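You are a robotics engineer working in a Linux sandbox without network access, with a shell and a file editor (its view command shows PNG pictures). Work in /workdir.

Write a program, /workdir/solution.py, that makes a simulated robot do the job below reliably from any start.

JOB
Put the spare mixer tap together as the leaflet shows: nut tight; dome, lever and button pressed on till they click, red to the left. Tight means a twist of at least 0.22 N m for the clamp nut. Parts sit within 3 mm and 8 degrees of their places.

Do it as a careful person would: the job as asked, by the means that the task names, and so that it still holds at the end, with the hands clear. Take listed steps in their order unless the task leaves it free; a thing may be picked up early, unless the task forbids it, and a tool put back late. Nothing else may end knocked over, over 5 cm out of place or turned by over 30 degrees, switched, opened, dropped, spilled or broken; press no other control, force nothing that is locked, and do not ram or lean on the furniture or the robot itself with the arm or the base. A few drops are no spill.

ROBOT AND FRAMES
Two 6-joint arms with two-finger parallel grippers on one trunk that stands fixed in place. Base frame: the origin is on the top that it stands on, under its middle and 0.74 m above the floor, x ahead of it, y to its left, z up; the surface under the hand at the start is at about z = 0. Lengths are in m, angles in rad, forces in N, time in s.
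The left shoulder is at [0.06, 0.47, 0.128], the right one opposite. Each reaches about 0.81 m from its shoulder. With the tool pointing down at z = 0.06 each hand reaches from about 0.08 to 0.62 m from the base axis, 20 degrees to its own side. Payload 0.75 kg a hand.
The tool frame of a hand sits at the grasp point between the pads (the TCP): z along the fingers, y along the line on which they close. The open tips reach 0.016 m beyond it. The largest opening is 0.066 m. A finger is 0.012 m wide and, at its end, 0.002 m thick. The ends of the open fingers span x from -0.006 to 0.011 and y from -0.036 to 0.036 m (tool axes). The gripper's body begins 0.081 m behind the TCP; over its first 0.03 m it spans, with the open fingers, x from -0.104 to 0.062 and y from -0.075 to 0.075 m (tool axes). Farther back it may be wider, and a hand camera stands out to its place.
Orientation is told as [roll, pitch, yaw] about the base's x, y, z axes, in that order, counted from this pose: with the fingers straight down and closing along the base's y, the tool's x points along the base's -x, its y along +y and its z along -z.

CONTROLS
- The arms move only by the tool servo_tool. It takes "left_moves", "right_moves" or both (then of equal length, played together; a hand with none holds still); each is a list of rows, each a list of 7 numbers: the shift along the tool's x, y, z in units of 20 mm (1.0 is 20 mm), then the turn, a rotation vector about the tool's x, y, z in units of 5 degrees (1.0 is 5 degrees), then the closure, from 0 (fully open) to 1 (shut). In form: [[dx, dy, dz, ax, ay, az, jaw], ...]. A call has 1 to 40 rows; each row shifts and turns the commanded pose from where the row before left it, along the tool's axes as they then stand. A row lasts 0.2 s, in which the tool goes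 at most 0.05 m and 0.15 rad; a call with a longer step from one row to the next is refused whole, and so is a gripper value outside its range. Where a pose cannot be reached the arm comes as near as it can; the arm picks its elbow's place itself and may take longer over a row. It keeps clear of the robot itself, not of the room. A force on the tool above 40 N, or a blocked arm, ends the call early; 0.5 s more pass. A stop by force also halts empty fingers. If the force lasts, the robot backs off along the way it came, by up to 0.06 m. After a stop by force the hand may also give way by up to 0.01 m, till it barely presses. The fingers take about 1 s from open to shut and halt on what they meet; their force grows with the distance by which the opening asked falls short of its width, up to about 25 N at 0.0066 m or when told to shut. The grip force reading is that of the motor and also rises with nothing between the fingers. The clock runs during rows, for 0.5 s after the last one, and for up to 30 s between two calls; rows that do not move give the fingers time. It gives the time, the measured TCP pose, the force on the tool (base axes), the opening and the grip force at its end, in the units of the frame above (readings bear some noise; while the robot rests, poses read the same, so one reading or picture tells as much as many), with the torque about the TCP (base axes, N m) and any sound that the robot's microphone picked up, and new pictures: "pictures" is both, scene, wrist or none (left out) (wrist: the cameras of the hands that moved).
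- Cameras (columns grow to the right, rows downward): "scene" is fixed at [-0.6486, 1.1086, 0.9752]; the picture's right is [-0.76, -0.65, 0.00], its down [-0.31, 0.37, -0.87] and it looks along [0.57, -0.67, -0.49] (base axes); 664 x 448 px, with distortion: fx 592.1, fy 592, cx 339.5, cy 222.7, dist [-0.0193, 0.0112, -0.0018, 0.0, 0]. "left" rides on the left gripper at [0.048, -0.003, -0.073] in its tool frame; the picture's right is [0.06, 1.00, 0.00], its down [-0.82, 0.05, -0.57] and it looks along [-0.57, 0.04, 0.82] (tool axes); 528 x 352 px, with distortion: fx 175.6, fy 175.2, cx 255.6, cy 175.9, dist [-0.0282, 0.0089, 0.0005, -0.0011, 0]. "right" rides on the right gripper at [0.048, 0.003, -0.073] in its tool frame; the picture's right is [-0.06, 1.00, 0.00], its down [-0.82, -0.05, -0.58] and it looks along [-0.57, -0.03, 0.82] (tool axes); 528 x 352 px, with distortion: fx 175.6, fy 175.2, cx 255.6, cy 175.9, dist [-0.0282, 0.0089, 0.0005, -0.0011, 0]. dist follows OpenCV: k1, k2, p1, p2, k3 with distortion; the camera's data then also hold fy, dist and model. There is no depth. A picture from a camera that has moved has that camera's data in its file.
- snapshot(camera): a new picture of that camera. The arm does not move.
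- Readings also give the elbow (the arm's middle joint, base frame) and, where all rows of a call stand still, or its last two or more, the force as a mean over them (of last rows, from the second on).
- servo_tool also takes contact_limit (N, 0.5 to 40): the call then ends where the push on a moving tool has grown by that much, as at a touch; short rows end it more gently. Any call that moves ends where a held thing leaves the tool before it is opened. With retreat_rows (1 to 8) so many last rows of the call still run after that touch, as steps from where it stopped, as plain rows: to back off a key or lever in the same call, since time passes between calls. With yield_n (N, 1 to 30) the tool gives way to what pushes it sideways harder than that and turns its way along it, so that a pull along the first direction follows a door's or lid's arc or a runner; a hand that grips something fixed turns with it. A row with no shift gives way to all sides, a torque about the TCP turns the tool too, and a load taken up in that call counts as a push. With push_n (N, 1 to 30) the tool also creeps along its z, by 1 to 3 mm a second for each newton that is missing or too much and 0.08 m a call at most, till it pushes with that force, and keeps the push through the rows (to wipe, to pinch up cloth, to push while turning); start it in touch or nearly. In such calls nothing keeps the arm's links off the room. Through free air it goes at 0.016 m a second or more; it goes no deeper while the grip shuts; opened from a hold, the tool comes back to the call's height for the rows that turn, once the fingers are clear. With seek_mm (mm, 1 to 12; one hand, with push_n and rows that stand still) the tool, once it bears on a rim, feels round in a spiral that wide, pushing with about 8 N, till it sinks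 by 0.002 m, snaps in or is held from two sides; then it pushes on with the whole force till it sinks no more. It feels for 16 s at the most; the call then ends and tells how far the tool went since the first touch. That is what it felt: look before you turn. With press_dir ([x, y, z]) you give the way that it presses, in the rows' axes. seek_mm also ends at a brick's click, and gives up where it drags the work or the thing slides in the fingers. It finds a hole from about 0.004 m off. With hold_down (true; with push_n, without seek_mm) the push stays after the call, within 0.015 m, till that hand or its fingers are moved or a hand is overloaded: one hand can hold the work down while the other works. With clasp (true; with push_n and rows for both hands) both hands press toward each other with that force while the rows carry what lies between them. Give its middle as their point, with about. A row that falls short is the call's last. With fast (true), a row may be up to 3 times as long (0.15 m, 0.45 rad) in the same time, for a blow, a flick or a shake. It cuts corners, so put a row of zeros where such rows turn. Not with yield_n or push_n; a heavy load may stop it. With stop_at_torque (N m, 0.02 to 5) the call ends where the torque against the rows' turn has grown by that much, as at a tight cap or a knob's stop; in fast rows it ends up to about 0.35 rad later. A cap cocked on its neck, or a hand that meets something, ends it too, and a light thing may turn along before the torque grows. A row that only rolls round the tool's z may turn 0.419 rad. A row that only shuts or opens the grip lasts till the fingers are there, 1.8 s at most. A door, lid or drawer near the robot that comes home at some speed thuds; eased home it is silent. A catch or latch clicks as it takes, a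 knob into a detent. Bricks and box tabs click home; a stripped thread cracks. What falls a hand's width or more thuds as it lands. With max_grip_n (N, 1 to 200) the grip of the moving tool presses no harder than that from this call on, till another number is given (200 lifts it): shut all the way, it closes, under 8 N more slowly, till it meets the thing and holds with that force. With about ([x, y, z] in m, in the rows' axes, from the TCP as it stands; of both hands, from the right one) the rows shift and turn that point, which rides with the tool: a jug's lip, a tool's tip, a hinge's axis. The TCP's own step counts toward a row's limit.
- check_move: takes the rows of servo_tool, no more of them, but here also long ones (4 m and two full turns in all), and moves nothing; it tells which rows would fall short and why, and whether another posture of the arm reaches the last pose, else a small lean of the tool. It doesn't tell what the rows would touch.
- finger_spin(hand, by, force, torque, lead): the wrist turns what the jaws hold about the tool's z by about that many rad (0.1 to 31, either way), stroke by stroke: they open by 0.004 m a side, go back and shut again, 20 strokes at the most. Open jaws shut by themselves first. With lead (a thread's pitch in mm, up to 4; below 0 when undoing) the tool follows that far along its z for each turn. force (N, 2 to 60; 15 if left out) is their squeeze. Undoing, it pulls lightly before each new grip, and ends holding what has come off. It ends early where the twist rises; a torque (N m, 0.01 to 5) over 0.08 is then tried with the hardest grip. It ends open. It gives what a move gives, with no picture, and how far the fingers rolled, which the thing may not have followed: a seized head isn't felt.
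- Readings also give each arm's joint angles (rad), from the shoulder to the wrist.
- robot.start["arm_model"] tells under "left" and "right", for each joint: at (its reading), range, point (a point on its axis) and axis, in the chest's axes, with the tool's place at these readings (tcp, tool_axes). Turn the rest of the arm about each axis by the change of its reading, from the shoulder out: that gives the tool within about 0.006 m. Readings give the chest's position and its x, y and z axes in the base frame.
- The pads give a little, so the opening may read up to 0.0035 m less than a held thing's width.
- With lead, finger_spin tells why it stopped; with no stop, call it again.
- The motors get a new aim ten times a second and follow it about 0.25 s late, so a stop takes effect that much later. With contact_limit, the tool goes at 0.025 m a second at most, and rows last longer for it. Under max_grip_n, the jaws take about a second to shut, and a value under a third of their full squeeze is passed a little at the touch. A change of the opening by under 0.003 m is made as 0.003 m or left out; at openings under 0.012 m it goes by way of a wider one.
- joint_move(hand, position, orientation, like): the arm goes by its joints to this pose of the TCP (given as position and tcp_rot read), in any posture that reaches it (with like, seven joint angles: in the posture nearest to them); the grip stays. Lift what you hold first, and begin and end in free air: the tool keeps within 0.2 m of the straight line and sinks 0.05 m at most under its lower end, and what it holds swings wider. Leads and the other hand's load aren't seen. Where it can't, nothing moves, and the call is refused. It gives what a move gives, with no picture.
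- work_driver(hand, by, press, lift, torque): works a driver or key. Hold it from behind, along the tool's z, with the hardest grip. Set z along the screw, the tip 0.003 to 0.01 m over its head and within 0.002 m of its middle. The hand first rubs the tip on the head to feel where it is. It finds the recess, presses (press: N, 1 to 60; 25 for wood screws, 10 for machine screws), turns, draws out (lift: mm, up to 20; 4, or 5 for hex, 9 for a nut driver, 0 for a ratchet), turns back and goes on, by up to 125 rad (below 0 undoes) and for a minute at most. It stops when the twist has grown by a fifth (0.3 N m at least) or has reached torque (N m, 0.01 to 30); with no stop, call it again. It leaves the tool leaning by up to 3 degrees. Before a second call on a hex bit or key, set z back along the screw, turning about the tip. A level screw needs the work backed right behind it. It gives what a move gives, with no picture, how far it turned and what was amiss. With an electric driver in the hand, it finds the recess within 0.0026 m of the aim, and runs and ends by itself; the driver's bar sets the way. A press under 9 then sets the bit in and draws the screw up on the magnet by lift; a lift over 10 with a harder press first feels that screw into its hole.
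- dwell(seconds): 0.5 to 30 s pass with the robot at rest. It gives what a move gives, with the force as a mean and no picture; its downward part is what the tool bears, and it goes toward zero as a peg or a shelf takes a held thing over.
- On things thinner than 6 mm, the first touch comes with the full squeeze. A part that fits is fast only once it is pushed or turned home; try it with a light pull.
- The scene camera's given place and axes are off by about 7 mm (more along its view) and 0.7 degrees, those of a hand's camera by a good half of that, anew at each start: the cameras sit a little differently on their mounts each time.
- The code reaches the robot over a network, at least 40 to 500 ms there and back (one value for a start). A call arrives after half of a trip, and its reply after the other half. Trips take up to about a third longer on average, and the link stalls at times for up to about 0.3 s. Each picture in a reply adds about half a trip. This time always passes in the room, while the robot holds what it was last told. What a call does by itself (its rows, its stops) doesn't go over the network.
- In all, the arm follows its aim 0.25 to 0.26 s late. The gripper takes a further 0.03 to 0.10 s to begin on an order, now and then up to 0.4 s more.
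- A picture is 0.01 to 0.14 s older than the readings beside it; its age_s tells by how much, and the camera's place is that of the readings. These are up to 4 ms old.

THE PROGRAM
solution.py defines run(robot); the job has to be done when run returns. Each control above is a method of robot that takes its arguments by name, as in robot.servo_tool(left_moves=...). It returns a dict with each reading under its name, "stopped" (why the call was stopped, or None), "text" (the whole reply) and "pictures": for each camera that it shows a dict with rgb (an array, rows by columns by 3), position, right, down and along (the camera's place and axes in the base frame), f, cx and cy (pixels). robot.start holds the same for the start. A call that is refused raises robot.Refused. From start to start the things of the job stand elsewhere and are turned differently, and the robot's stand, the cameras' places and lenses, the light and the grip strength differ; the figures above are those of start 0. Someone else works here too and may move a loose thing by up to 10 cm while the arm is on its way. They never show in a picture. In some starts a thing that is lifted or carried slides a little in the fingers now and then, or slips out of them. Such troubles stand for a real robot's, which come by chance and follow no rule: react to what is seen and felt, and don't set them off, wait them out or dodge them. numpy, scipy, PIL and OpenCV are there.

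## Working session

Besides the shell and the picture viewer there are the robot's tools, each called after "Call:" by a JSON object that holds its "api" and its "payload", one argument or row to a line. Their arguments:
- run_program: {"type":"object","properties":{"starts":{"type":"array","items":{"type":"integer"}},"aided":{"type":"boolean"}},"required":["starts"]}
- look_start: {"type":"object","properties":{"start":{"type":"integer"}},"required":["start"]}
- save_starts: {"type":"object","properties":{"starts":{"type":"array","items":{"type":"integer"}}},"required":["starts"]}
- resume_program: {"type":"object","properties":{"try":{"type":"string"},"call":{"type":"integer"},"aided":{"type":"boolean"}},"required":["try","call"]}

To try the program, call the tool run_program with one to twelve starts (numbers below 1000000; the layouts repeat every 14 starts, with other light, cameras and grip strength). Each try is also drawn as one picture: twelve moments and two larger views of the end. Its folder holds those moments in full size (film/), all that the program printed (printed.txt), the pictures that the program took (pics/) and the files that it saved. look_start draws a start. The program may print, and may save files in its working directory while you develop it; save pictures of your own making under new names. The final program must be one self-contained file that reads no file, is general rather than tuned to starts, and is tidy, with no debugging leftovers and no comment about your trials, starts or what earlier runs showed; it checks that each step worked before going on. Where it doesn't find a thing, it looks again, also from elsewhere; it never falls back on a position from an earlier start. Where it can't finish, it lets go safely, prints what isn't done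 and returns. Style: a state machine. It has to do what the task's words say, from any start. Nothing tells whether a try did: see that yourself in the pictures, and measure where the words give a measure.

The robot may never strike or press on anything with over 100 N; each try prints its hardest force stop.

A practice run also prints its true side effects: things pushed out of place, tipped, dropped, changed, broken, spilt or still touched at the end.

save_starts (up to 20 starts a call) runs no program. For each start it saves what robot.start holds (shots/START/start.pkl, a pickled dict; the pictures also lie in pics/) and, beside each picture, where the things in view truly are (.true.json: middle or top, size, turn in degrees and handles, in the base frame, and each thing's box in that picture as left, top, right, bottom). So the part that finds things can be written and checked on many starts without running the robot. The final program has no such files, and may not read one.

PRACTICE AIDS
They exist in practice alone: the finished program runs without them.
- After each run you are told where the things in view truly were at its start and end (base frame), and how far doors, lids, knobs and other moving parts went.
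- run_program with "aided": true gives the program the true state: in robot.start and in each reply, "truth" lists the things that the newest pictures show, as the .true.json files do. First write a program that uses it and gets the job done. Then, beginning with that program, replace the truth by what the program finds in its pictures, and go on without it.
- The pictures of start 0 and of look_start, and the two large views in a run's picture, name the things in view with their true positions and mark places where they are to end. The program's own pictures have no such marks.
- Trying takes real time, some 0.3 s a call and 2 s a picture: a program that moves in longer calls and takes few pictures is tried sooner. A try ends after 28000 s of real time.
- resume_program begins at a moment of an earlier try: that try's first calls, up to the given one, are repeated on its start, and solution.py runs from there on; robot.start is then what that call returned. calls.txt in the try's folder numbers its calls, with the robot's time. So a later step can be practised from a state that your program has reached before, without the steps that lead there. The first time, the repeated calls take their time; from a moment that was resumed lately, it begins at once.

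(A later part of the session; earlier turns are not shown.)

```bash
cd /workdir && cat src/k_job.py
```

```text
# ---------------------------------------------------------------- the job

class State(Enum):
    SURVEY = auto()
    FIND = auto()
    PICK = auto()
    LIFT_FALLEN = auto()
    HAND_OVER = auto()
    CARRY = auto()
    SET = auto()
    FASTEN = auto()
    CHECK = auto()
    RECOVER = auto()
    GIVE_UP = auto()
    CLEAR = auto()
    DONE = auto()


class Job:
    """Each state is the method of its name, and returns the next state."""

    MOST_TROUBLES = 8       # with one part

    def __init__(self, robot):
        self.robot = robot
        belief = Belief()
        self.hands = [Hand(robot, side, belief) for side in ("left", "right")]
        self.bench = Bench(belief)
        self.hand, self.tap, self.piece = self.hands[0], self.bench.tap, self.bench.piece
        self.waiting = list(PARTS)
        self.vacated = {}           # for each hand, a level place from which it has taken a part
        self.state = State.SURVEY
        self.begin_part()

    def begin_part(self):
        self.part = self.waiting[0]
        self.bench.take_up(self.part)
        self.last_seen = np.array([330.0, 250 * self.part.side, 0])
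        self.turn = 0.0             # of the piece on the tap
        self.grasp = self.part      # or self.part.fallen, while the piece is held as it fell
        self.picked_at = None
        self.fastened = self.may_have_fallen = False
        self.troubles = self.carries = 0

    def run(self):
        while self.state is not State.DONE:
            self.step()
        if self.waiting:
            print("Not done:", ", ".join(part.name for part in self.waiting))

    def step(self):
        try:
            self.state = getattr(self, self.state.name.lower())()
        except (Trouble, self.robot.Refused) as trouble:
            print(f"{self.part.name}, {self.state.name.lower()}: {trouble}")
            self.troubles += 1
            onward = State.RECOVER if self.troubles <= self.MOST_TROUBLES else State.GIVE_UP
            self.state = {State.GIVE_UP: State.CLEAR, State.CLEAR: State.DONE}.get(self.state, onward)

    # -------- states

    def survey(self):
        for hand in self.hands:
            shot = Shot(hand, self.robot.start["pictures"][hand.side])
            calibrate(shot)
            self.bench.survey(shot)
        return State.FIND

    def find(self):
        if not self.tap.known:
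            self.look_for(self.tap, np.array([330.0, 0, 0]))
        self.bench.take_up(self.part)
        try:
            self.look_for(self.piece, self.last_seen)
        except Trouble:
            if self.carries and self.is_on_tap():
                return State.FASTEN
            self.troubles += 3
            self.may_have_fallen = True
            raise
        self.last_seen = self.piece.pose()[:3, 3]
        if self.part.shape is CARTRIDGE:
            self.find_key()
        return State.PICK if self.piece.shape is self.part.shape else State.LIFT_FALLEN

    def pick(self):
        part, piece = self.part, self.piece
        favoured = (0, 0, 0.9, -0.9, 1.6)[self.troubles % 5]
        plans = [(best_grip(hand, self.bench, part, part.grips, favoured), hand) for hand in self.hands]
        plans = [(plan[0] + 0.3 * (hand.sign * self.last_seen[1] < 0), plan[1], hand) for plan, hand in plans if plan]
        if not plans:
            raise Trouble("no hand can take it to the tap")
        _, axes, hand = min(plans, key=lambda plan: plan[0])
        self.use(hand)
        hand.gap = WIDEST
        goal = self.way_in(axes)
        self.travel(goal(100))
        self.look(piece)
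        hand.move(goal(45))
        self.look(piece)
        if part.pad and tilt_of(piece.pose()) < 0.1:
            self.settle()
        if part.shape is SEAL:
            axes = self.free_seal()
            goal = self.way_in(axes)
        self.close_in(goal, part, piece)
        upright = pose(piece.pose()[:3, 3]) @ turned(yaw_of(piece.pose()))
        if not part.pad and not self.may_have_fallen:
            self.vacated[hand] = upright[:3, 3]
        if part.shape is SEAL:
            piece.put(inverse(grip_pose(part, upright, axes)) @ upright, doubt(2, 2, 0.06), hand)
        else:
            piece.hand_over(hand, doubt(1.2, 0.6, part.wobble + 0.05 * is_slanted(part, piece.pose()), 0.02))
        self.lift()
        self.look(piece)
        return State.CARRY

    def lift_fallen(self):
        piece, plan = self.piece, best_fallen_grip(self.hands, self.bench, self.part)
        if plan is None:
            raise Trouble("no hand can lift it as it lies")
        hand, grip = plan

        def goal(gap):
            return piece.pose() @ grip @ pose(-UP * max(gap + 17, 0))

        self.use(hand)
        hand.gap = WIDEST
        self.travel(goal(80))
        self.look()
        hand.move(goal(40))
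        self.look()
        self.close_in(goal, self.part.fallen)
        piece.hand_over(hand, doubt(2, 2, 0.08, 0.08))
        self.lift()
        self.look()
        return State.HAND_OVER

    def hand_over(self):
        """Holds the fallen piece up to the other hand, which takes it by its top."""
        part, piece, giver = self.part, self.piece, self.hand
        taker = self.hands[giver is self.hands[0]]
        self.carries += 1
        plan = best_meeting(giver, taker, self.bench, part, piece.local())
        if plan is None:
            raise Trouble("the hands cannot meet")
        frame, axes = plan
        self.travel(giver.stance(MEETING + (0, 130 * giver.sign, -50)))
        giver.move(frame @ inverse(piece.local()))
        self.feel()
        piece.shape, taker.gap, self.hand = part.shape, WIDEST, taker
        piece.loosen(doubt(2, 2, 0.05, 0.05))
        try:
            goal = self.way_in(axes)
            for gap in (80, 45, 25):
                taker.move(goal(gap), pace=20)
                self.look(piece)
            self.close_in(goal, part, piece)
            self.feel()
            piece.hand_over(taker, doubt(1.2, 1, 0.03, 0.03))
        finally:
            holder, self.hand = piece.parent, taker if piece.parent is giver else giver
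            self.grasp = part if holder is taker else part.fallen
            try:
                self.hand.grip(WIDEST)
                self.hand.move(self.hand.pose() @ pose(-70 * UP), pace=10)
            finally:
                self.use(holder)
        self.park()
        place, held = self.vacated.get(taker, self.last_seen), inverse(piece.local())
        self.picked_at, self.carries = pose(place) @ turned(taker.outward(place) - tool_yaw(held)) @ held, 0
        self.look(piece)
        return State.CARRY

    def carry(self):
        hand = self.hand
        self.carries += 1
        for _ in range(3):
            plan = best_turn(hand, self.bench, self.part, self.piece.local(), 0.5)
            if plan is None:
                raise Trouble("the tap is out of reach with this grip")
            self.turn = plan[1]
            self.travel(self.holding_at(self.bench.clearance()))
            self.tap.loosen(doubt(2, 0, 0, 0.02))
            self.piece.loosen(doubt(0.3, 0.3, self.part.wobble, 0.005))
            if self.look(self.piece)[self.tap]:
                return State.SET
            self.look_for(self.tap, self.tap.pose()[:3, 3])
            self.use(hand)
        raise Trouble("the tap is not seen under it")

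    def set(self):
        hand, part = self.hand, self.part
        hand.move(self.holding_at(part.rim + 14), pace=6)
        self.look(self.piece, self.tap)
        for shift, twist in (((0, 0), 0), ((0, 0), 0), ((0.7, 0), 2), ((-0.7, 0), -2), ((0, 0.7), 4), ((0, -0.7), -4)):
            def goal(height):
                return self.holding_at(height, shift, np.radians(twist))

            for gap in (9, 7):
                hand.move(goal(part.rim + gap), pace=3, onward=True)
                self.look(self.piece, self.tap)
            if self.lay_seal() if part.shape is SEAL else self.slide_on(goal):
                return State.FASTEN
            hand.move(goal(part.rim + 9), pace=4)
            self.tap.loosen(doubt(1, 0, 0, 0.01))
            self.piece.loosen(doubt(0.7, 1, part.wobble + 0.005, 0.02))
            self.look(self.piece, self.tap)
        raise Trouble("it does not go onto the tap")

    def fasten(self):
        part = self.part
        if part.shape is NUT:
            self.fastened = self.screw()
        elif part.clicks:
            if part.shape is BUTTON and not self.fastened:
                self.swing()
            self.fastened = self.fastened or self.press(50)
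        else:
            if part.rest > part.seat or not self.is_seated():
                self.press(42 if part.rest > part.seat else 22)
            if part.shape is SPOUT:
                self.swing()
            self.fastened = True
        return State.CHECK

    def check(self):
        part, bench = self.part, self.bench
        self.inspect()
        turn = yaw_of(self.piece.local())
        if not self.is_seated():
            raise Trouble("it is not down in its place")
        if not self.fastened:
            raise Trouble("it is not fast")
        if abs(turn) > 0.1 and (part.keyed or part.swivels):
            raise Trouble("it does not face the front")
        bench.seated.append((part, self.resting(part.seat, turn)))
        bench.restack()
        self.piece.forget()
        self.waiting.pop(0)
        if not self.waiting:
            return State.CLEAR
        self.begin_part()
        return State.FIND

    def recover(self):
        hand, piece = self.hand, self.piece
        if piece.parent is hand and self.holds():
            if self.carries < 2:
                return State.CARRY if self.grasp is self.part else State.HAND_OVER
            self.put_down()
        if piece.known:
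            self.last_seen = piece.pose()[:3, 3]
        at_tap = piece.parent and np.hypot(*(self.last_seen - self.tap.pose()[:3, 3])[:2]) < 45
        self.may_have_fallen |= piece.parent is not None
        if piece.parent is hand:
            piece.forget()
        hand.grip(hand.opening + 14)
        self.withdraw()
        return State.FASTEN if at_tap and self.is_on_tap() else State.FIND

    def give_up(self):
        if self.piece.parent is self.hand and self.holds():
            self.put_down()
        return State.CLEAR

    def clear(self):
        self.hand.grip(WIDEST)
        self.park()
        return State.DONE

    # -------- getting about

    def lowest(self, tool):
        """The height of the fingertips or of the foot of their load."""
        height = placed(tool, TIPS)[2]
        return min(height, (tool @ self.piece.local())[2, 3]) if self.piece.parent is self.hand else height

    def level(self):
        """The height at which the hand passes over all things."""
        top = self.part.rest + self.part.height if self.piece.parent is self.tap else 0
        return max(self.bench.clearance(), top + MARGIN)

    def lifted(self, tool):
        above = raised(tool, max(self.level() - self.lowest(tool), 0))
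        return above if self.hand.posture(above) is not None else self.hand.stance(placed(above, TIPS))

    def withdraw(self):
        self.hand.move(self.lifted(self.hand.pose()), pace=12)

    def travel(self, goal):
        if goal is None:
            raise Trouble("a place is out of reach")
        self.hand.move(self.lifted(self.hand.pose()), self.lifted(goal), goal)

    def park(self):
        hand = self.hand
        place = pose((230, 300 * hand.sign, 230), tool_axes(-0.6 * hand.sign, 0))
        if np.linalg.norm(difference(place, hand.pose())[:3]) > 30:
            self.travel(place)

    def use(self, hand):
        """Works on with this hand, and has the other out of its way."""
        self.hand = self.hands[hand is self.hands[0]]
        self.park()
        self.hand = hand

    # -------- looking

    def look(self, *needed):
        found = self.bench.update(self.hand.shot())
        if self.piece.parent is self.hand:
            self.feel()
        for thing in needed:
            if not found[thing]:
                raise Trouble(f"the {thing.name} is not seen where it should be")
        return found

    def look_for(self, thing, guess):
        """Takes the empty hands from view to view, those near a guess first, till they have found a thing."""
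        views = [(hand, pose((x, y * hand.sign, 210), tool_axes(0, 0))) for hand in self.hands
                 for x in (190, 280, 370, 450) for y in (60, 250, 380) if self.piece.parent is not hand]
        views = sorted((view for view in views if view[0].reaches(view[1])),
                       key=lambda view: np.abs(view[1][:2, 3] - guess[:2]) @ [1, 0.7])
        for hand, view in views:
            self.use(hand)
            hand.gap = WIDEST
            self.travel(view)
            shot = hand.shot()
            found = self.bench.survey(shot)
            if found[thing] or thing is self.piece and self.spot_piece(shot):
                return
        raise Trouble(f"the {thing.name} is nowhere to be seen")

    def views_of(self, place):
        """Pictures of a place on the table from three sides, each with its camera."""
        views = []
        for hand in sorted(self.hands, key=lambda hand: -hand.sign * place[1]):
            outward = hand.outward(place)
            for offset in ((0, -100), (0, 100), (-50, 0), (10, 0)):
                tool = hand.stance(place * [1, 1, 0] + rotation(UP * outward) @ (*offset, max(self.level(), 150)), outward)
                if len(views) < 3 and tool is not None and hand.clears_body(tool):
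                    self.use(hand)
                    hand.gap = WIDEST
                    self.travel(tool)
                    shot = hand.shot()
                    self.bench.update(shot)
                    views.append((shot, hand.camera()))
        return views

    def spot_piece(self, shot):
        """Searches a picture for the piece.  If it may have fallen, finds out from close by how it lies."""
        piece, fallen, bench = self.piece, self.part.fallen, self.bench
        upright = bench.spot(piece, shot, self.part.pad)
        if not (fallen and self.may_have_fallen):
            return upright
        shape, score, frame = fallen.shape, fallen.score, piece.pose() if upright else None
        if not upright:
            places = self.hand.pose()[:3, 3] + square(100, 3)
            score, frame = search_fallen(shape, fallen.attitudes, [(shot, self.hand.camera())], bench.floor, places)[0]
        views = self.views_of(placed(frame, shape.centre)) if score > 0.8 * fallen.score else []
        if len(views) < 2:
            return upright
        fits = search_fallen(shape, fallen.attitudes, views, bench.floor, placed(frame, [shape.centre]))
        score, frame = max(fits, key=lambda fit: fit[0] * (1.15 if upright and tilt_of(fit[1]) < 0.35 else 1))
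        if score < fallen.score or upright and tilt_of(frame) * np.ptp(shape.points[:, 1]) < 18:
            return upright
        piece.put(frame, doubt(3, 3, 0.1, 0.06))
        piece.shape = self.part.shape if tilt_of(frame) < 1 else shape
        bench.update(views[-1][0])
        return True

    def settle(self):
        """Decides from its height whether the piece is on its pad."""
        frame = self.piece.pose()
        floor = self.bench.floor(frame[None, :3, 3])[0]
        surprise = min((floor + pad - frame[2, 3] for pad in (0, self.part.pad)), key=abs)
        self.piece.belief.measure(np.linalg.solve(twist_map(frame), self.piece.jacobian())[2:3], [surprise], [0.3])

    def find_key(self):
        """Tells where the cartridge has its key, by looking at its flank from side after side."""
        hand, piece = self.hand, self.piece
        for side in np.radians([180, 90, 270, 0, 135, 225, 45, 315]):
            middle, yaw = piece.pose()[:3, 3], side + np.pi / 2
            yaw += np.pi * (abs(wrap(yaw - hand.outward(middle))) > np.pi / 2)
            view = pose(middle + 125 * heading(side) + 35 * heading(yaw) + UP * 110, tool_axes(yaw, 0))
            if hand.reaches(view) and self.bench.leaves_room(view) and hand.clears_body(view):
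                self.travel(view)
                shot = hand.shot()
                turn = key_turn(shot, piece.pose()) if self.bench.update(shot)[piece] else None
                if turn is not None:
                    piece.put(piece.pose() @ turned(turn), doubt(2, 0.3, 0.003, 0.05))
                    self.bench.update(shot)
                    return
        raise Trouble("the cartridge's key is not seen")

    def view_tap(self):
        """Looks at the tap aslant.  Returns the picture and what was found in it."""
        for _ in range(2):
            above = self.bench.on_axis(self.level())
            self.withdraw()
            self.hand.gap = WIDEST
            self.travel(self.hand.stance(above - 70 * heading(self.hand.outward(above))))
            self.tap.loosen(doubt(1.5, 0, 0, 0.015))
            shot = self.hand.shot()
            found = self.bench.update(shot)
            if found[self.tap]:
                return shot, found
            self.look_for(self.tap, above)
        raise Trouble("the tap is not seen")

    def inspect(self):
        if not self.is_on_tap():
            raise Trouble("it is not seen on the tap")

    def is_on_tap(self):
        shot, found = self.view_tap()
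        return found[self.piece] or self.bench.spot_on_tap(self.part, shot, self.turn)

    def is_seated(self):
        frame = self.piece.local()
        return frame[2, 3] < self.part.seat + 3 and tilt_of(frame) < 0.12

    # -------- handling

    def regard(self, grips):
        plan = best_grip(self.hand, self.bench, self.part, grips)
        if plan is None:
            raise Trouble("the hand cannot take it to the tap")
        return plan[1]

    def way_in(self, axes):
        """The tool's pose for each gap between the fingertips and the top of the piece."""
        part, piece = self.part, self.piece
        if not is_slanted(part, piece.pose()):
            return lambda gap: backed_off(grip_pose(part, piece.pose(), axes), part.over, gap)
        grip = inverse(piece.pose()) @ grip_pose(part, piece.pose(), axes)
        return lambda gap: piece.pose() @ backed_off(grip, part.over, gap)

    def close_in(self, goal, grasp, *needed):
        """Takes the fingers the last of the way round the piece, and shuts them."""
        hand, self.grasp = self.hand, grasp
        hand.move(goal(12), pace=10)
        self.look(*needed)
        hand.gap = wide_of(grasp.width)
        hand.move(goal(4), pace=4, onward=True)
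        hand.home_in(goal(-np.inf), 2.5 if self.part.pad else 1.2)
        self.look()
        hand.grip(0, self.part.force)

    def lift(self):
        self.feel()
        self.picked_at, self.carries = self.hand.pose(), 0
        self.hand.move(raised(self.picked_at, 7), pace=3)
        self.hand.move(raised(self.picked_at, 45), pace=10, onward=True)
        self.piece.loosen(doubt(0.3, 0.3, self.part.wobble, 0.005))

    def holds(self):
        return -4 < self.hand.opening - self.grasp.width < 3

    def feel(self):
        if not self.holds():
            raise Trouble("the fingers do not hold it")

    def free_seal(self):
        """Tips the seal off its peg with one finger, so that its wall can be pinched.  Returns the axes for that."""
        hand, piece = self.hand, self.piece
        middle, normal = piece.pose()[:3, 3], piece.pose()[:3, 2]
        tray_yaw = yaw_of(self.bench.trays[0].pose()) if self.bench.trays[0].known else 0
        yaw = tray_yaw + np.round((hand.outward(middle) - tray_yaw) / (np.pi / 6)) * np.pi / 6
        side, axes = heading(yaw - np.pi / 2), tool_axes(yaw, 0) @ rotation([-np.pi / 6, 0, 0])

        def finger_at(radius, height):
            return pose(piece.pose()[:3, 3] + radius * side + UP * height - axes @ [3, -12, 16.5], axes)

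        if tilt_of(piece.pose()) > 0.1:
            yaw = np.arctan2(normal[1], normal[0]) - np.pi / 2
        elif middle[2] > self.bench.floor(middle[None])[0] + 4:
            hand.gap = 24
            for step, pace in (((45, 38), 30), ((34, 10), 8)):
                hand.move(finger_at(*step), pace=pace)
                self.look(piece)
            for step in ((30, -4), (23.5, -4.5)):
                hand.move(finger_at(*step), pace=3, onward=True)
            hand.move(finger_at(23.5, 1), finger_at(18, 6), pace=2, onward=True)
            hand.move(finger_at(24, 8), finger_at(26, 23), pace=4)
            piece.put(pose(piece.pose()[:3, 3] - 7.5 * side, rotation(0.27 * np.cross(side, UP))), doubt(2, 1.5, 0.07))
        hand.gap = 20
        return self.regard([(yaw - yaw_of(piece.pose()), 0)])

    def resting(self, height, turn):
        """The piece's pose on the tap when it is let go."""
        return pose(UP * height) @ turned(turn) @ (SPOUT_DROOP if self.part.shape is SPOUT else np.eye(4))

    def holding_at(self, height, shift=(0, 0), twist=0.0):
        """The tool's pose that holds the piece upright at a height on the tap."""
        return self.tap.pose() @ pose((*shift, height)) @ turned(self.turn + twist) @ inverse(self.piece.local())

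    def lay_seal(self):
        """Lets the seal go in line with the rim, which the fingertips cannot pass.  Returns whether it did."""
        level = self.holding_at(BODY_TOP)
        toward_fingers = unit((placed(level, TIPS) - self.bench.on_axis(BODY_TOP)) * [1, 1, 0])
        goal = pose(0.8 * toward_fingers + UP * (self.bench.on_axis(BODY_TOP)[2] - self.lowest(level) + 2.7)) @ level
        self.hand.home_in(goal, 1.8, 0.7, 10)
        if not self.hand.is_at(goal, 1.0, 2.5):
            return False
        self.let_go(self.part.rest, doubt(1, 1.5, 0.1))
        self.inspect()
        return True

    def slide_on(self, goal):
        """Lowers the piece onto the tap.  Returns whether it went on, and is let go."""
        hand, part, clicks = self.hand, self.part, self.hand.clicks
        if not hand.is_at(goal(part.rim + 5), 0.6, 4):
            hand.home_in(goal(part.rim + 5), 4, 0.6)
        height = hand.sink(goal, part.rim + 4, part.rest - 2 * (part.shape is not BUTTON), 12)
        self.fastened = hand.clicks > clicks
        self.feel()
        if height > max(part.rim - 4, part.rest + 2.5) or height > part.rest + 4 and part.rest > part.seat:
            return False
        self.let_go(max(part.rest, height - 4), doubt(0.3, 1.5, 0.006, 0.05))
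        self.inspect()
        return True

    def let_go(self, height, sigmas):
        """Opens, and takes the piece to be at this height on the tap."""
        frame = self.resting(height, yaw_of(inverse(self.tap.pose()) @ self.piece.pose()))
        self.hand.grip(self.part.width + (9 if self.part.shape is SEAL else 14))
        self.piece.put(frame, sigmas, self.tap)

    def put_down(self):
        """Sets what the hand still holds down where it came from, and opens."""
        self.travel(raised(self.picked_at, 20))
        self.hand.sink(lambda height: raised(self.picked_at, height), 20, -8, 6)
        self.piece.forget()
        self.hand.grip(self.grasp.width + 14)
        self.withdraw()

    def over_tap(self):
        """Brings a hand over the tap that need not lean far, its fingers along the slope of the piece if it has one.

        Returns the tool's axes."""
        above, normal, options = self.bench.on_axis(self.level()), self.piece.pose()[:3, 2], []
        for hand in self.hands:
            for roll in (0, 0.5, -0.5, 1, -1, 1.5, -1.5) if tilt_of(self.piece.pose()) > 0.06 else (0,):
                yaw = hand.outward(above) + roll
                tool = hand.stance(above, yaw)
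                if tool is not None:
                    cost = lean_of(tool) + 0.1 * (hand is not self.hand) + 0.1 * abs(roll)
                    options.append((cost + 3 * abs(normal @ heading(yaw)), hand, tool))
        if not options:
            raise Trouble("the tap is out of reach")
        _, hand, tool = min(options, key=lambda option: option[0])
        self.use(hand)
        hand.gap = WIDEST
        self.travel(tool)
        self.look(self.tap)
        return tool[:3, :3]

    def press(self, lead):
        """Presses the piece down with both fingertips; a ring that has caught on the rim is first pressed level.

        Returns whether it clicked."""
        axes = self.over_tap()
        hand, part, piece = self.hand, self.part, self.piece
        gap, top = part.press

        def goal(height):
            return tips_at(self.bench.on_axis(height), axes)

        begin, clicks = max(piece.local()[2, 3] + part.height, BODY_TOP + 3) + 6, hand.clicks
        caught = gap == RIM_GAP and tilt_of(piece.local()) > 0.2 and piece.local()[2, 3] > BODY_TOP - 15
        hand.gap = gap - 7 * caught
        hand.move(goal(begin + 9), pace=8)
        self.look(self.tap)
        hand.home_in(goal(begin), 4)
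        height = begin
        if caught:
            height = hand.sink(goal, begin, BODY_TOP - 6, 8)
            hand.grip(gap)
        height = hand.sink(goal, height, part.seat + top - 12, lead, 10 if part.clicks and self.troubles else 4)
        hand.move(goal(begin + 9), pace=10)
        stuck = height - top > part.seat + 3
        piece.put(self.resting(height - top if stuck else part.seat, yaw_of(piece.local())),
                  doubt(0.3, 3, 0.15, 0.02) if stuck else doubt(0.3, 1.5, 0.006, 0.02), self.tap)
        return hand.clicks > clicks

    def stroke(self, turn, rise, pitch, **options):
        """Grips the piece round the tap's axis and turns it by as much of a turn as the wrist allows.

        Returns how far it turned, and whether it came to a stop that held at a second try."""
        hand, part = self.hand, self.part
        outward, height = hand.outward(self.tap.pose()[:3, 3]), self.piece.local()[2, 3]

        def goal(yaw, above):
            return grip_pose(part, self.tap.pose() @ pose(UP * (height + rise + above)), tool_axes(yaw, lean))

        for lean, half in [(0, 2.4)] + [(lean, half) for lean in LEANS[1:] for half in (1.3, 0.9)]:
            if hand.reaches(*(goal(outward + roll, 14) for roll in (-half, 0, half))):
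                break
        starts = outward + np.linspace(-half, half, 17)
        if part.shape is SPOUT:
            starts = starts[np.abs(np.sin(starts - yaw_of(self.piece.pose()))) > 0.65]
        ends = np.clip(starts + turn, outward - half, outward + half)
        best = np.argmax(np.abs(ends - starts) - 0.01 * np.abs(starts + ends - 2 * outward))
        start, end = starts[best], ends[best]

        def arc(first, last):
            return [goal(yaw, pitch * (yaw - start) / (2 * np.pi) - 1)
                    for yaw in np.linspace(first, last, int(abs(last - first) / 0.4) + 2)[1:]]

        def reached():
            return outward + wrap(tool_yaw(hand.pose()) - outward)

        hand.move(goal(outward, 14), goal(start, 14), pace=10)
        self.look(self.tap)
        hand.move(goal(start, 6), pace=4, onward=True)
        hand.home_in(goal(start, 0), 2.2)
        hand.grip(0)
        self.feel()
        before, firm = reached(), False
        if hand.move(*arc(start, end), pace=3, onward=True, **options):
            stop = reached()
            firm = hand.move(*arc(stop, max(stop - 0.5, outward - 2.8)), pace=3, onward=True, **options)
        self.feel()
        done = reached() - before
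        hand.grip(WIDEST)
        hand.move(goal(reached(), 14), goal(outward, 14), pace=8)
        frame = self.resting(max(height + pitch * done / (2 * np.pi), part.seat), yaw_of(self.piece.local()) + done)
        self.piece.put(frame, doubt(0.3, 0.5, 0.006, 0.06), self.tap)
        self.tap.loosen(doubt(2, 0, 0, 0.03))
        return done, firm

    def screw(self):
        """Turns the nut down till it is tight.  Returns whether it is."""
        self.over_tap()
        total = 0.0
        while total > -12 * np.pi:
            done, firm = self.stroke(-2 * np.pi, 1.5, NUT_PITCH, stop_at_torque=NUT_TORQUE)
            total += min(done, -1)
            if firm:
                return True
        return False

    def swing(self):
        """Turns the spout or the button till it faces the front."""
        for _ in range(4):
            turn = yaw_of(self.piece.local())
            if abs(turn) < 0.045:
                break
            self.over_tap()
            if self.part.shape is SPOUT:
                self.stroke(swing_to_front(self.tap.pose(), turn) if abs(turn) > 0.5 else -turn, -2, 0)
            else:
                self.stroke(-turn, 1, 0)
            self.inspect()


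def run(robot):
    Job(robot).run()
```

```bash
cd /workdir && cat src/h_parts.py src/g_tumble.py
```

```text
# ---------------------------------------------------------------- the parts, in the leaflet's order

RIM_GAP = 46        # the opening with which the fingertips pass just outside the tap's body
ANY_GRIP = tuple((angle, 0.0) for angle in np.radians(np.arange(0, 360, 15)))
ON_FLATS = tuple((angle, 0.0) for angle in np.radians([0, 90, 180, 270]))
ALONG_ARM = ((0.0, 0.0), (np.pi, 0.0))
ACROSS_HANDLE = tuple((np.radians(side + skew), abs(skew) / 300) for side in (90, -90) for skew in range(-30, 31, 10))
UPRIGHT, UPSIDE_DOWN = np.eye(3), rotation([0, np.pi, 0])
ON_SIDES = [rotation([0, side * np.pi / 2, 0]) for side in (-1, 1)]


def tipped(angle, attitude):
    return rotation([angle, 0, 0]) @ attitude


def foot_grips(depth, angles):
    """Poses of the tool that hold a part by its foot."""
    leans = [rotation(UP * angle) @ rotation([0, lean, 0]) for angle in np.radians(angles) for lean in np.radians([-30, -15, 0, 15, 30])]
    return [pose(UP * depth - axes @ PADS, axes) for axes in leans]


def flank_grips(middle):
    """Poses of the tool that hold something round, whose axis is the z of a frame, from any side."""
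    level = [tool_axes(yaw, np.pi / 2 + lean) @ rotation(UP * roll)
             for yaw in np.radians(np.arange(0, 360, 15)) for lean in (-0.35, 0, 0.35) for roll in (0, np.pi)]
    return [middle @ pose(-axes @ (PADS - 5 * UP), axes) for axes in level]


@dataclass(frozen=True)
class Fallen:
    """How a part is found and held when it has fallen over."""
    shape: Shape
    score: float            # the least evidence that counts as a sighting
    attitudes: list         # in which it comes to lie
    grips: list             # poses of the tool in the part's frame
    width: float            # the opening in these grips


FALLEN_SPOUT = Fallen(WHOLE_SPOUT, 0.24, [UPRIGHT, tipped(0.8, UPRIGHT), UPSIDE_DOWN, *ON_SIDES],
                      flank_grips(SPOUT.tubes[1].frame @ pose(32 * UP)), 20)
FALLEN_NUT = Fallen(WHOLE_NUT, 0.55, [tipped(0.2, UPRIGHT), tipped(0.2, UPSIDE_DOWN)], foot_grips(6, range(0, 360, 30)), 53)
FALLEN_DOME = Fallen(WHOLE_DOME, 0.4, FALLEN_NUT.attitudes, foot_grips(7, range(0, 360, 30)), 55.4)
FALLEN_LEVER = Fallen(WHOLE_LEVER, 0.4, [UPRIGHT, tipped(0.3, UPSIDE_DOWN), tipped(-0.3, UPSIDE_DOWN)], foot_grips(6, (0, 180)), 42.8)
FALLEN_BUTTON = Fallen(WHOLE_BUTTON, 0.5, [UPRIGHT, UPSIDE_DOWN, ON_SIDES[0]],
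                       foot_grips(5, range(0, 360, 30)) + flank_grips(pose(-3 * UP)), 23)


@dataclass(frozen=True)
class Part:
    name: str
    shape: Shape
    score: float            # the least match that counts as a sighting
    side: int               # 1 if it is laid out on the left, -1 on the right
    height: float
    rim: float              # height of its foot where it has to be in line with the tap,
    rest: float             # where it is let go,
    seat: float             # and on the finished tap
    hold: float             # height on it at which it is gripped,
    depth: float            # how far the fingertips reach below that,
    width: float            # and the opening in the grip
    press: tuple            # the opening with which the fingertips press it down, and the height on it where they do
    grips: tuple = ANY_GRIP     # headings of the tool in the part's frame, each with a cost
    force: float = FULL_GRIP
    aside: float = 0.0      # distance of the grip from its axis
    pad: float = 0.0        # height of the pad that it is laid out on
    keyed: bool = False     # goes on in one direction only
    swivels: bool = False   # can be turned to the front when it is on
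    clicks: bool = False
    fallen: Fallen = None

    @property
    def over(self):
        """How far its top stands over the fingertips in the grip."""
        return self.height - self.hold + self.depth

    @property
    def wobble(self):
        """How far it may tilt in the fingers during one move."""
        return 0.004 if self.force == FULL_GRIP else 0.025


PARTS = [
    Part("base seal", SEAL, 1.0, 1, 4, 108, 107, 32, 2, 3.2, 5, (RIM_GAP, 4), force=15, aside=24, pad=8),
    Part("chrome plinth", PLINTH, 0.88, -1, 10, 108, 36, 36, 7, 2, 54.7, (RIM_GAP, 10)),
    Part("lower bearing ring", RING, 1.0, 1, 5, 108, 46, 46, 2.5, 4.5, 52, (RIM_GAP, 5), force=15, pad=8),
    Part("swivel spout", SPOUT, 0.8, 1, 40, 108, 51, 51, 36, 3, 52.5, (RIM_GAP, 40), ALONG_ARM, swivels=True, fallen=FALLEN_SPOUT),
    Part("upper bearing ring", RING, 1.0, 1, 5, 108, 91, 91, 2.5, 4.5, 52, (RIM_GAP, 5), force=15, pad=8),
    Part("cartridge", CARTRIDGE, 0.68, -1, 64, 108, 84, 74, 56, 4, 7.9, (17, 50), ON_FLATS, keyed=True),
    Part("clamp nut", NUT, 0.9, -1, 16, 113, 102, 97.3, 10, 4, 48, (36, 16), fallen=FALLEN_NUT),
    Part("chrome dome", DOME, 0.76, -1, 22, 114, 101, 100, 8, 3, 55.4, (29, 22), clicks=True, fallen=FALLEN_DOME),
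    Part("lever", LEVER, 0.85, -1, 28, 138, 124.5, 123.5, 10, 5, 42.8, (24, 23), ACROSS_HANDLE, keyed=True, clicks=True, fallen=FALLEN_LEVER),
    Part("index button", BUTTON, 0.95, 1, 11, 152, 147, 146, 7, 2, 23, (6, 11), swivels=True, clicks=True, fallen=FALLEN_BUTTON),
]
NUT_PITCH, NUT_TORQUE = 1.5, 0.3
SPOUT_DROOP = pose(axes=rotation([0.025, 0, 0]))        # on the tap, under the weight of its arm
MEETING = np.array([300.0, 0.0, 290.0])        # where one hand passes a part to the other
MARGIN = 28.0       # between the top of the tap and what passes over it


def hanging(low, tilt):
    """The pose on the tap of a ring that has caught on the rim, with its low side toward a heading."""
    middle = (20.7 - 21.2 * np.cos(tilt)) * heading(low) + UP * (BODY_TOP - 21 * np.sin(tilt))
    return pose(middle, rotation(tilt * np.cross(UP, heading(low))))


# ---------------------------------------------------------------- the table

class Bench:
    """The trays, the tap as far as it is built, and the one piece that is being worked on."""

    def __init__(self, belief):
        self.belief = belief
        self.trays = [Thing(belief, paint + " tray", tray(paint), 0.6) for paint in ("green", "yellow")]
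        self.tap = Thing(belief, "tap body", BODY, 0.8)
        self.piece = Thing(belief, None, None, None)
        self.landmarks = self.trays + [self.tap]
        self.things = self.landmarks + [self.piece]
        self.seated = []        # each part on the tap, with its pose there

    def take_up(self, part):
        self.piece.forget()
        self.piece.name, self.piece.shape, self.piece.score = part.name, part.shape, part.score

    def restack(self):
        """Gives the tap the shape that it has with the seated parts on it.  Thin ones blur into the stack."""
        shapes = [(part.shape if part.height > 20 or number > len(self.seated) - 3 else replace(part.shape, edges=[])).moved(frame)
                  for number, (part, frame) in enumerate(self.seated)]
        self.tap.shape = replace(sum(shapes, BODY), paints=[*BODY.paints[-2:], shapes[-1].paints[0], circle(48, BOARD_TOP, "wood")])
        self.tap.score = 0.5

    def clearance(self):
        """The height at which fingertips and loads pass over the tap."""
        tops = [BODY_TOP] + [frame[2, 3] + part.height for part, frame in self.seated]
        return max(tops) + MARGIN

    def on_axis(self, height):
        return placed(self.tap.pose(), UP * height)

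    def floor(self, points):
        """The height of what lies under each point."""
        heights = np.zeros(len(points))
        for thing, size, top in zip(self.landmarks, [(97, 137), (97, 137), (90, 70)], [TRAY_FLOOR, TRAY_FLOOR, BOARD_TOP]):
            if thing.known:
                heights[(np.abs(placed(inverse(thing.pose()), points)[:, :2]) < size).all(1)] = top
        return heights

    def behind_tap(self, points, eye, margin):
        back = inverse(self.tap.pose())
        return any(replace(tube, inner=0).hides(placed(back, points), placed(back, eye), margin).any()
                   for tube in self.tap.shape.tubes)

    def leaves_room(self, tool):
        """Whether an open gripper in this pose keeps off the tap."""
        corners = np.array([(4, 36, 10), (4, 44, -5), (-10, 51, -25), (15, 51, -25), (-104, 75, -81), (62, 75, -81)])
        hull = placed(tool, np.vstack([corners, corners * [1, -1, 1], corners[4:] * [1, 0, 1]]))
        return not self.behind_tap(hull, tool[:3, 3] + UP * 1000, 6)

    def clears_floor(self, tool, gap):
        """Whether a gripper with this gap keeps its fingertips off what is under them, and its body well off."""
        tips = placed(tool, [(x, side * (gap / 2 + 2), 17) for x in (-6, 11) for side in (-1, 1)])
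        body = placed(tool, [(x, y, -81) for x in (-104, 62) for y in (-75, 75)])
        return (tips[:, 2] > self.floor(tips)).all() and body[:, 2].min() > BOARD_TOP + 5

    def straddles(self, tool, gap):
        """Whether fingertips with this gap in this pose meet the rim of a tray or the edge of the board."""
        tips = placed(tool, [(x, y, 17) for x in (-6, 11) for y in np.linspace(-gap / 2 - 7, gap / 2 + 7, 9)])
        return np.ptp(self.floor(tips)) > 0 and tips[:, 2].min() < BOARD_TOP + 4

    def slips(self, thing):
        """How a thing may have moved unnoticed: a little, and a lot."""
        if thing.parent is self.tap:
            return doubt(0, 1.5, 0.005, 0.06), doubt(1.5, 5, 0.12, 0.15)
        if thing.parent:
            return doubt(1.5, 1.5, 0.05, 0.05), doubt(4, 4, 0.15, 0.15)
        return doubt(4, 0, 0, 0.05), doubt(8, 4, 0.2, 0.12) if thing is self.piece else doubt(10, 0, 0, 0.12)

    def update(self, shot):
        """Follows all things in a picture.  Returns for each whether it was found, or None if it was out of view."""
        found = dict.fromkeys(self.things)
        for thing in self.things:
            if thing.known and np.linalg.norm(thing.pose()[:3, 3] - shot.hand.camera()[:3, 3]) < 480:
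                least = 0.55 if thing in self.trays or thing.shape is SEAL or thing.shape is RING else 0.45
                share = follow(thing, shot, self.things, least, self.slips(thing))
                found[thing] = None if share is None else share >= least
        if found[self.piece] and self.piece.parent in (None, self.tap, shot.hand):
            self.measure_button(shot)
        return found

    def measure_button(self, shot):
        turn = button_turn(shot, self.piece.pose()) if self.piece.shape is BUTTON else None
        if turn is not None:
            self.piece.loosen(doubt(0, 0, 0, abs(turn)))
            self.belief.measure(self.piece.seen_from(shot)[5:], [turn], [0.025])

    def spot(self, thing, shot, pad=0.0):
        """Searches a picture for a thing.  Returns whether it was found."""
        is_piece = thing is self.piece
        saved, base = self.belief.save(), thing.base

        def floor(points):
            return self.floor(points) + pad if is_piece else np.zeros(len(points))

        def doubtful(frame):
            """The tap mirrors other things, and of a tray on the far side there is only a corner to be seen."""
            if is_piece:
                return self.behind_tap(frame[None, :3, 3], shot.hand.camera()[:3, 3], 3)
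            return thing in self.trays and shot.hand.sign * frame[1, 3] < 0

        for score, frame in search(thing.shape, shot, floor, np.array([340.0, 0, 0]), 500):
            if score < thing.score or doubtful(frame):
                continue
            sight(thing, shot, frame, doubt(0, 0.3 + 0.6 * pad, 0.003))
            if (track(thing, shot, self.things, 0.55) or 0) >= 0.55:
                return True
            self.belief.restore(saved)
            thing.base = base
        return False

    def spot_on_tap(self, part, shot, turn):
        """Searches a picture for the piece at any height on the tap.  Returns whether it was found."""
        piece, saved, fits = self.piece, self.belief.save(), []
        paint = Shape([], part.shape.tubes, part.shape.paints[:1])
        frames = [pose(UP * height) for height in np.arange(part.seat, part.rim + 4, 4)]
        if part.press[0] == RIM_GAP and part.height <= 10:
            frames += [hanging(low * np.pi / 4, tilt) for low in range(8) for tilt in (0.22, 0.42)]
        for frame in frames:
            self.belief.restore(saved)
            sigmas = doubt(2, 2, 0.07, 0.15) if frame[2, 3] > part.rim - 10 else doubt(0.5, 2, 0.04, 0.15)
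            piece.put(frame @ turned(turn), sigmas, self.tap)
            share = track(piece, shot, self.things, 0) or 0
            hidden = Shape([], self.tap.shape.tubes, []).moved(inverse(piece.local()))
            score = share + 0.5 * match(paint + hidden, shot, piece.pose(), np.zeros((1, 3)))[0]
            if score > 0.5 and piece.local()[2, 3] > part.seat - 1.7:
                fits.append((score, piece.base, self.belief.save()))
        _, piece.base, best = max(fits, key=lambda fit: fit[0], default=(0, None, saved))
        self.belief.restore(best)
        if fits:
            self.measure_button(shot)
        else:
            piece.forget()
        return piece.known

    def survey(self, shot):
        """Follows the landmarks in a picture, and searches it for those that are not where they were."""
        found = self.update(shot)
        for thing in self.landmarks:
            if found[thing] is False or not thing.known:
                found[thing] = self.spot(thing, shot)
        return found


# ---------------------------------------------------------------- choosing a grip

def grip_pose(part, frame, axes):
    """The tool's pose that holds a part with the middle of the pads' ends."""
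    point = placed(frame, UP * part.hold) - part.aside * unit(np.cross(frame[:3, 2], heading(tool_yaw(axes))))
    return pose(point - axes @ (PADS - part.depth * UP), axes)


def backed_off(tool, over, gap):
    """A gripping tool, with a part's top so far over its tips, drawn up and then back till there is a gap."""
    return raised(tool, over + np.clip(gap, -over, 15)) @ pose(-UP * max(gap - 15, 0))


def wide_of(width):
    """The opening with which the fingers go round something."""
    return min(width + 15, WIDEST)


def is_slanted(part, frame):
    return part.fallen is not None and tilt_of(frame) > 0.12


def swing_to_front(tap, turn):
    """How far a spout with this turn on the tap has to swing, never by way of the far side."""
    front = wrap(yaw_of(tap) + np.pi / 2)
    return front - wrap(front + turn)


def best_turn(hand, bench, part, held, bend):
    """The cost and the turn on the tap that suit an arm which holds a part so; None if it reaches none."""
    tap = bench.tap.pose()
    roll = tool_yaw(tap @ inverse(held)) - hand.outward(tap[:3, 3])
    turns = np.zeros(1) if part.keyed else np.r_[0, np.radians(np.arange(-60, 61, 20)) - roll]
    costs = 0.15 * np.abs(wrap(roll + turns)) + 0.25 * part.swivels * (turns != 0)
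    if part.shape is SPOUT:
        nozzle = tap[0, 3] + 150 * np.sin(yaw_of(tap) + turns)
        costs += 0.1 * np.abs(swing_to_front(tap, turns)) + np.maximum(nozzle - max(nozzle[0], 460), 0) / 50
    for cost, turn in sorted(zip(costs, turns)):
        if hand.reaches(*(tap @ pose(UP * z) @ turned(turn) @ inverse(held) for z in (bench.clearance(), part.rest)), bend=bend):
            return cost, turn
    return None


def best_grip(hand, bench, part, grips, favoured=0.0):
    """The cost and the tool's axes of the best grip on the piece, or None.  favoured is a roll of the wrist."""
    frame, slanted = bench.piece.pose(), is_slanted(part, bench.piece.pose())
    frame = frame if slanted else pose(frame[:3, 3]) @ turned(yaw_of(frame))
    outward, options = hand.outward(frame[:3, 3]), []
    for lean in LEANS:
        for angle, cost in grips:
            axes = frame[:3, :3] @ tool_axes(angle, lean)
            options.append((max(lean, lean_of(axes)) + cost + 0.05 * abs(wrap(tool_yaw(axes) - outward - favoured)), axes, lean))
    best, short = None, set()
    for cost, axes, lean in sorted(options, key=lambda option: option[0]):
        if best and cost > best[0] - 0.01:
            break
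        tool = grip_pose(part, frame, axes)
        if lean in short or not (bench.leaves_room(tool) and hand.reaches(tool, raised(tool, bench.clearance()))):
            continue
        if slanted and not (bench.clears_floor(tool, wide_of(part.width)) and hand.strain(tool, tool @ pose(-100 * UP)) < np.inf):
            continue
        turn = best_turn(hand, bench, part, inverse(tool) @ frame, 0.63)
        if turn is None and not part.keyed:
            short.add(lean)
        if turn is None:
            continue
        cost += turn[0] + bench.straddles(tool, wide_of(part.width))
        near = pose(-8 * heading(outward)) @ tool
        way = raised(near, 150), raised(near @ pose(-85 * UP), 30), near @ turned(0.1), raised(near, -8) @ turned(-0.1)
        if (best is None or cost < best[0]) and hand.clears_body(*way):
            best = cost, axes
    return best


def best_meeting(giver, taker, bench, part, held):
    """Where a hand that holds a fallen part so can pass it on: the part's pose and the taker's axes there, or None."""
    for lean in LEANS:
        options = []
        for angle, cost in part.grips:
            grip = grip_pose(part, pose(), tool_axes(angle, lean))
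            crossed = abs((held @ grip)[1, 1]) < 0.26 and (held @ grip)[2, 2] < 0.25
            if not crossed or best_turn(taker, bench, part, inverse(grip), 0.63) is None:
                continue
            for slant in (0, np.pi / 4, np.pi / 2):
                for roll in np.radians(np.arange(0, 360, 30)):
                    tool = pose(MEETING, tool_axes(giver.sign * np.pi / 2, slant)) @ turned(roll)
                    frame = tool @ inverse(grip)
                    strain = max(giver.strain(frame @ inverse(held)), taker.strain(tool, frame @ backed_off(grip, part.over, 80)))
                    if strain < 2.7 and placed(frame, part.fallen.shape.points)[:, 2].min() > bench.clearance() + 30:
                        options.append((strain + cost + abs((held @ grip)[1, 1]), frame, tool))
        for _, frame, tool in sorted(options, key=lambda option: option[0])[:4]:
            if giver.clears_body(frame @ inverse(held)) and taker.clears_body(tool @ pose(-100 * UP)):
                return frame, tool[:3, :3]
    return None


def best_fallen_grip(hands, bench, part):
    """The hand and the grip with which a fallen piece is lifted so that it can be passed on, or None."""
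    frame, options = bench.piece.pose(), []
    for hand in hands:
        for grip in part.fallen.grips:
            tool = frame @ grip
            if lean_of(tool) < 0.8 and bench.leaves_room(tool) and bench.clears_floor(tool, wide_of(part.fallen.width)):
                strain = hand.strain(tool, tool @ pose(-100 * UP), raised(tool, bench.clearance()))
                options.append((lean_of(tool) + 0.15 * strain + bench.straddles(tool, wide_of(part.fallen.width)), hand, grip))
    for cost, hand, grip in sorted(options, key=lambda option: option[0])[:12]:
        if cost < np.inf and hand.clears_body(raised(frame @ grip, 150), frame @ grip):
            if best_meeting(hand, hands[hand is hands[0]], bench, part, inverse(grip)):
                return hand, grip
    return None


# ---------------------------------------------------------------- searching for a part that has fallen

def evidence(shape, views, frame, shifts):
    """Like match, but over several pictures, each with its camera, and the higher the more of them a pose explains."""
    total = np.zeros(len(shifts))
    for shot, camera in views:
        to_camera = inverse(camera) @ frame
        eye, moves = inverse(to_camera)[:3, 3], np.float32(shifts @ camera[:3, :3])[:, None]
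        points, tangents, _, _ = shape.outline(eye)
        near = placed(to_camera, points)
        weights = np.linalg.norm(np.cross(tangents, unit(eye - points)), axis=1) * shot.shows(shot.pixels(near)) * (near[:, 2] > 40)
        total += (shot.runs_along(near, tangents @ to_camera[:3, :3].T, moves) - 0.2) @ weights * 2 / len(shape.points)
        points, _, looks, number = shape.visible(shape.paints, eye)
        spots = shot.pixels(np.float32(placed(to_camera, points)) + moves)
        for paint in set(number):
            total += 0.3 * sample(shot.evidence(looks[number == paint][0]), spots[:, number == paint]).mean(1) / len(set(number))
    return total / len(views)


def best_shift(shape, views, frame, shifts, penalties=0.0):
    scores = evidence(shape, views, frame, shifts) - penalties
    return scores.max(), pose(shifts[scores.argmax()]) @ frame


def ranked(fits):
    return sorted(fits, key=lambda fit: -fit[0])


def first_guesses(shape, attitude, views, floor, places):
    """The best few poses of a shape that lies in an attitude, turned in any way, within 50 mm of one of some places."""
    centre, cell, guesses = shape.centre, square(48.3, 30), []
    arms = (shape.points - centre) @ attitude.T
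    for place in places:
        shifts = place + cell + UP * (floor(place + cell)[:, None] - arms[:, 2].min())
        for yaw in np.arange(0, 2 * np.pi, 9 / np.abs(arms).max()):
            frame = pose(shifts.mean(0)) @ turned(yaw) @ pose(-attitude @ centre, attitude)
            guesses.append(best_shift(shape, views[-1:], frame, shifts - shifts.mean(0)))
    rays = [(frame, placed(frame, centre) - views[-1][1][:3, 3]) for _, frame in ranked(guesses)[:16]]
    return ranked(best_shift(shape, views, frame, np.outer(range(-10, 31, 5), ray / ray[2])) for frame, ray in rays)[:3]


def polish(shape, views, floor, frame):
    """The score and the pose to which a random search leads from a frame.  The shape should touch the floor."""
    random, centre, best = np.random.default_rng(0), shape.centre, (-np.inf, frame)
    for scale in np.geomspace(1, 0.1, 100):
        trial = best[1] @ pose(centre, rotation(0.25 * scale * random.random() * random.normal(size=3))) @ pose(-centre)
        shifts, points = 4 * scale * random.normal(size=(60, 3)), placed(trial, shape.points)
        gaps = (points[:, 2] - floor(points)).min() + shifts[:, 2]
        best = ranked([best, best_shift(shape, views, trial, shifts, 0.002 * np.maximum(gaps, -10 * (gaps + 3)))])[0]
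    return best


def search_fallen(shape, attitudes, views, floor, places):
    """The scores and poses, best first, of a shape that lies in about one of some attitudes near one of some places."""
    return ranked(polish(shape, views, floor, frame) for attitude in attitudes
                  for _, frame in first_guesses(shape, attitude, views, floor, places * [1, 1, 0]))
```

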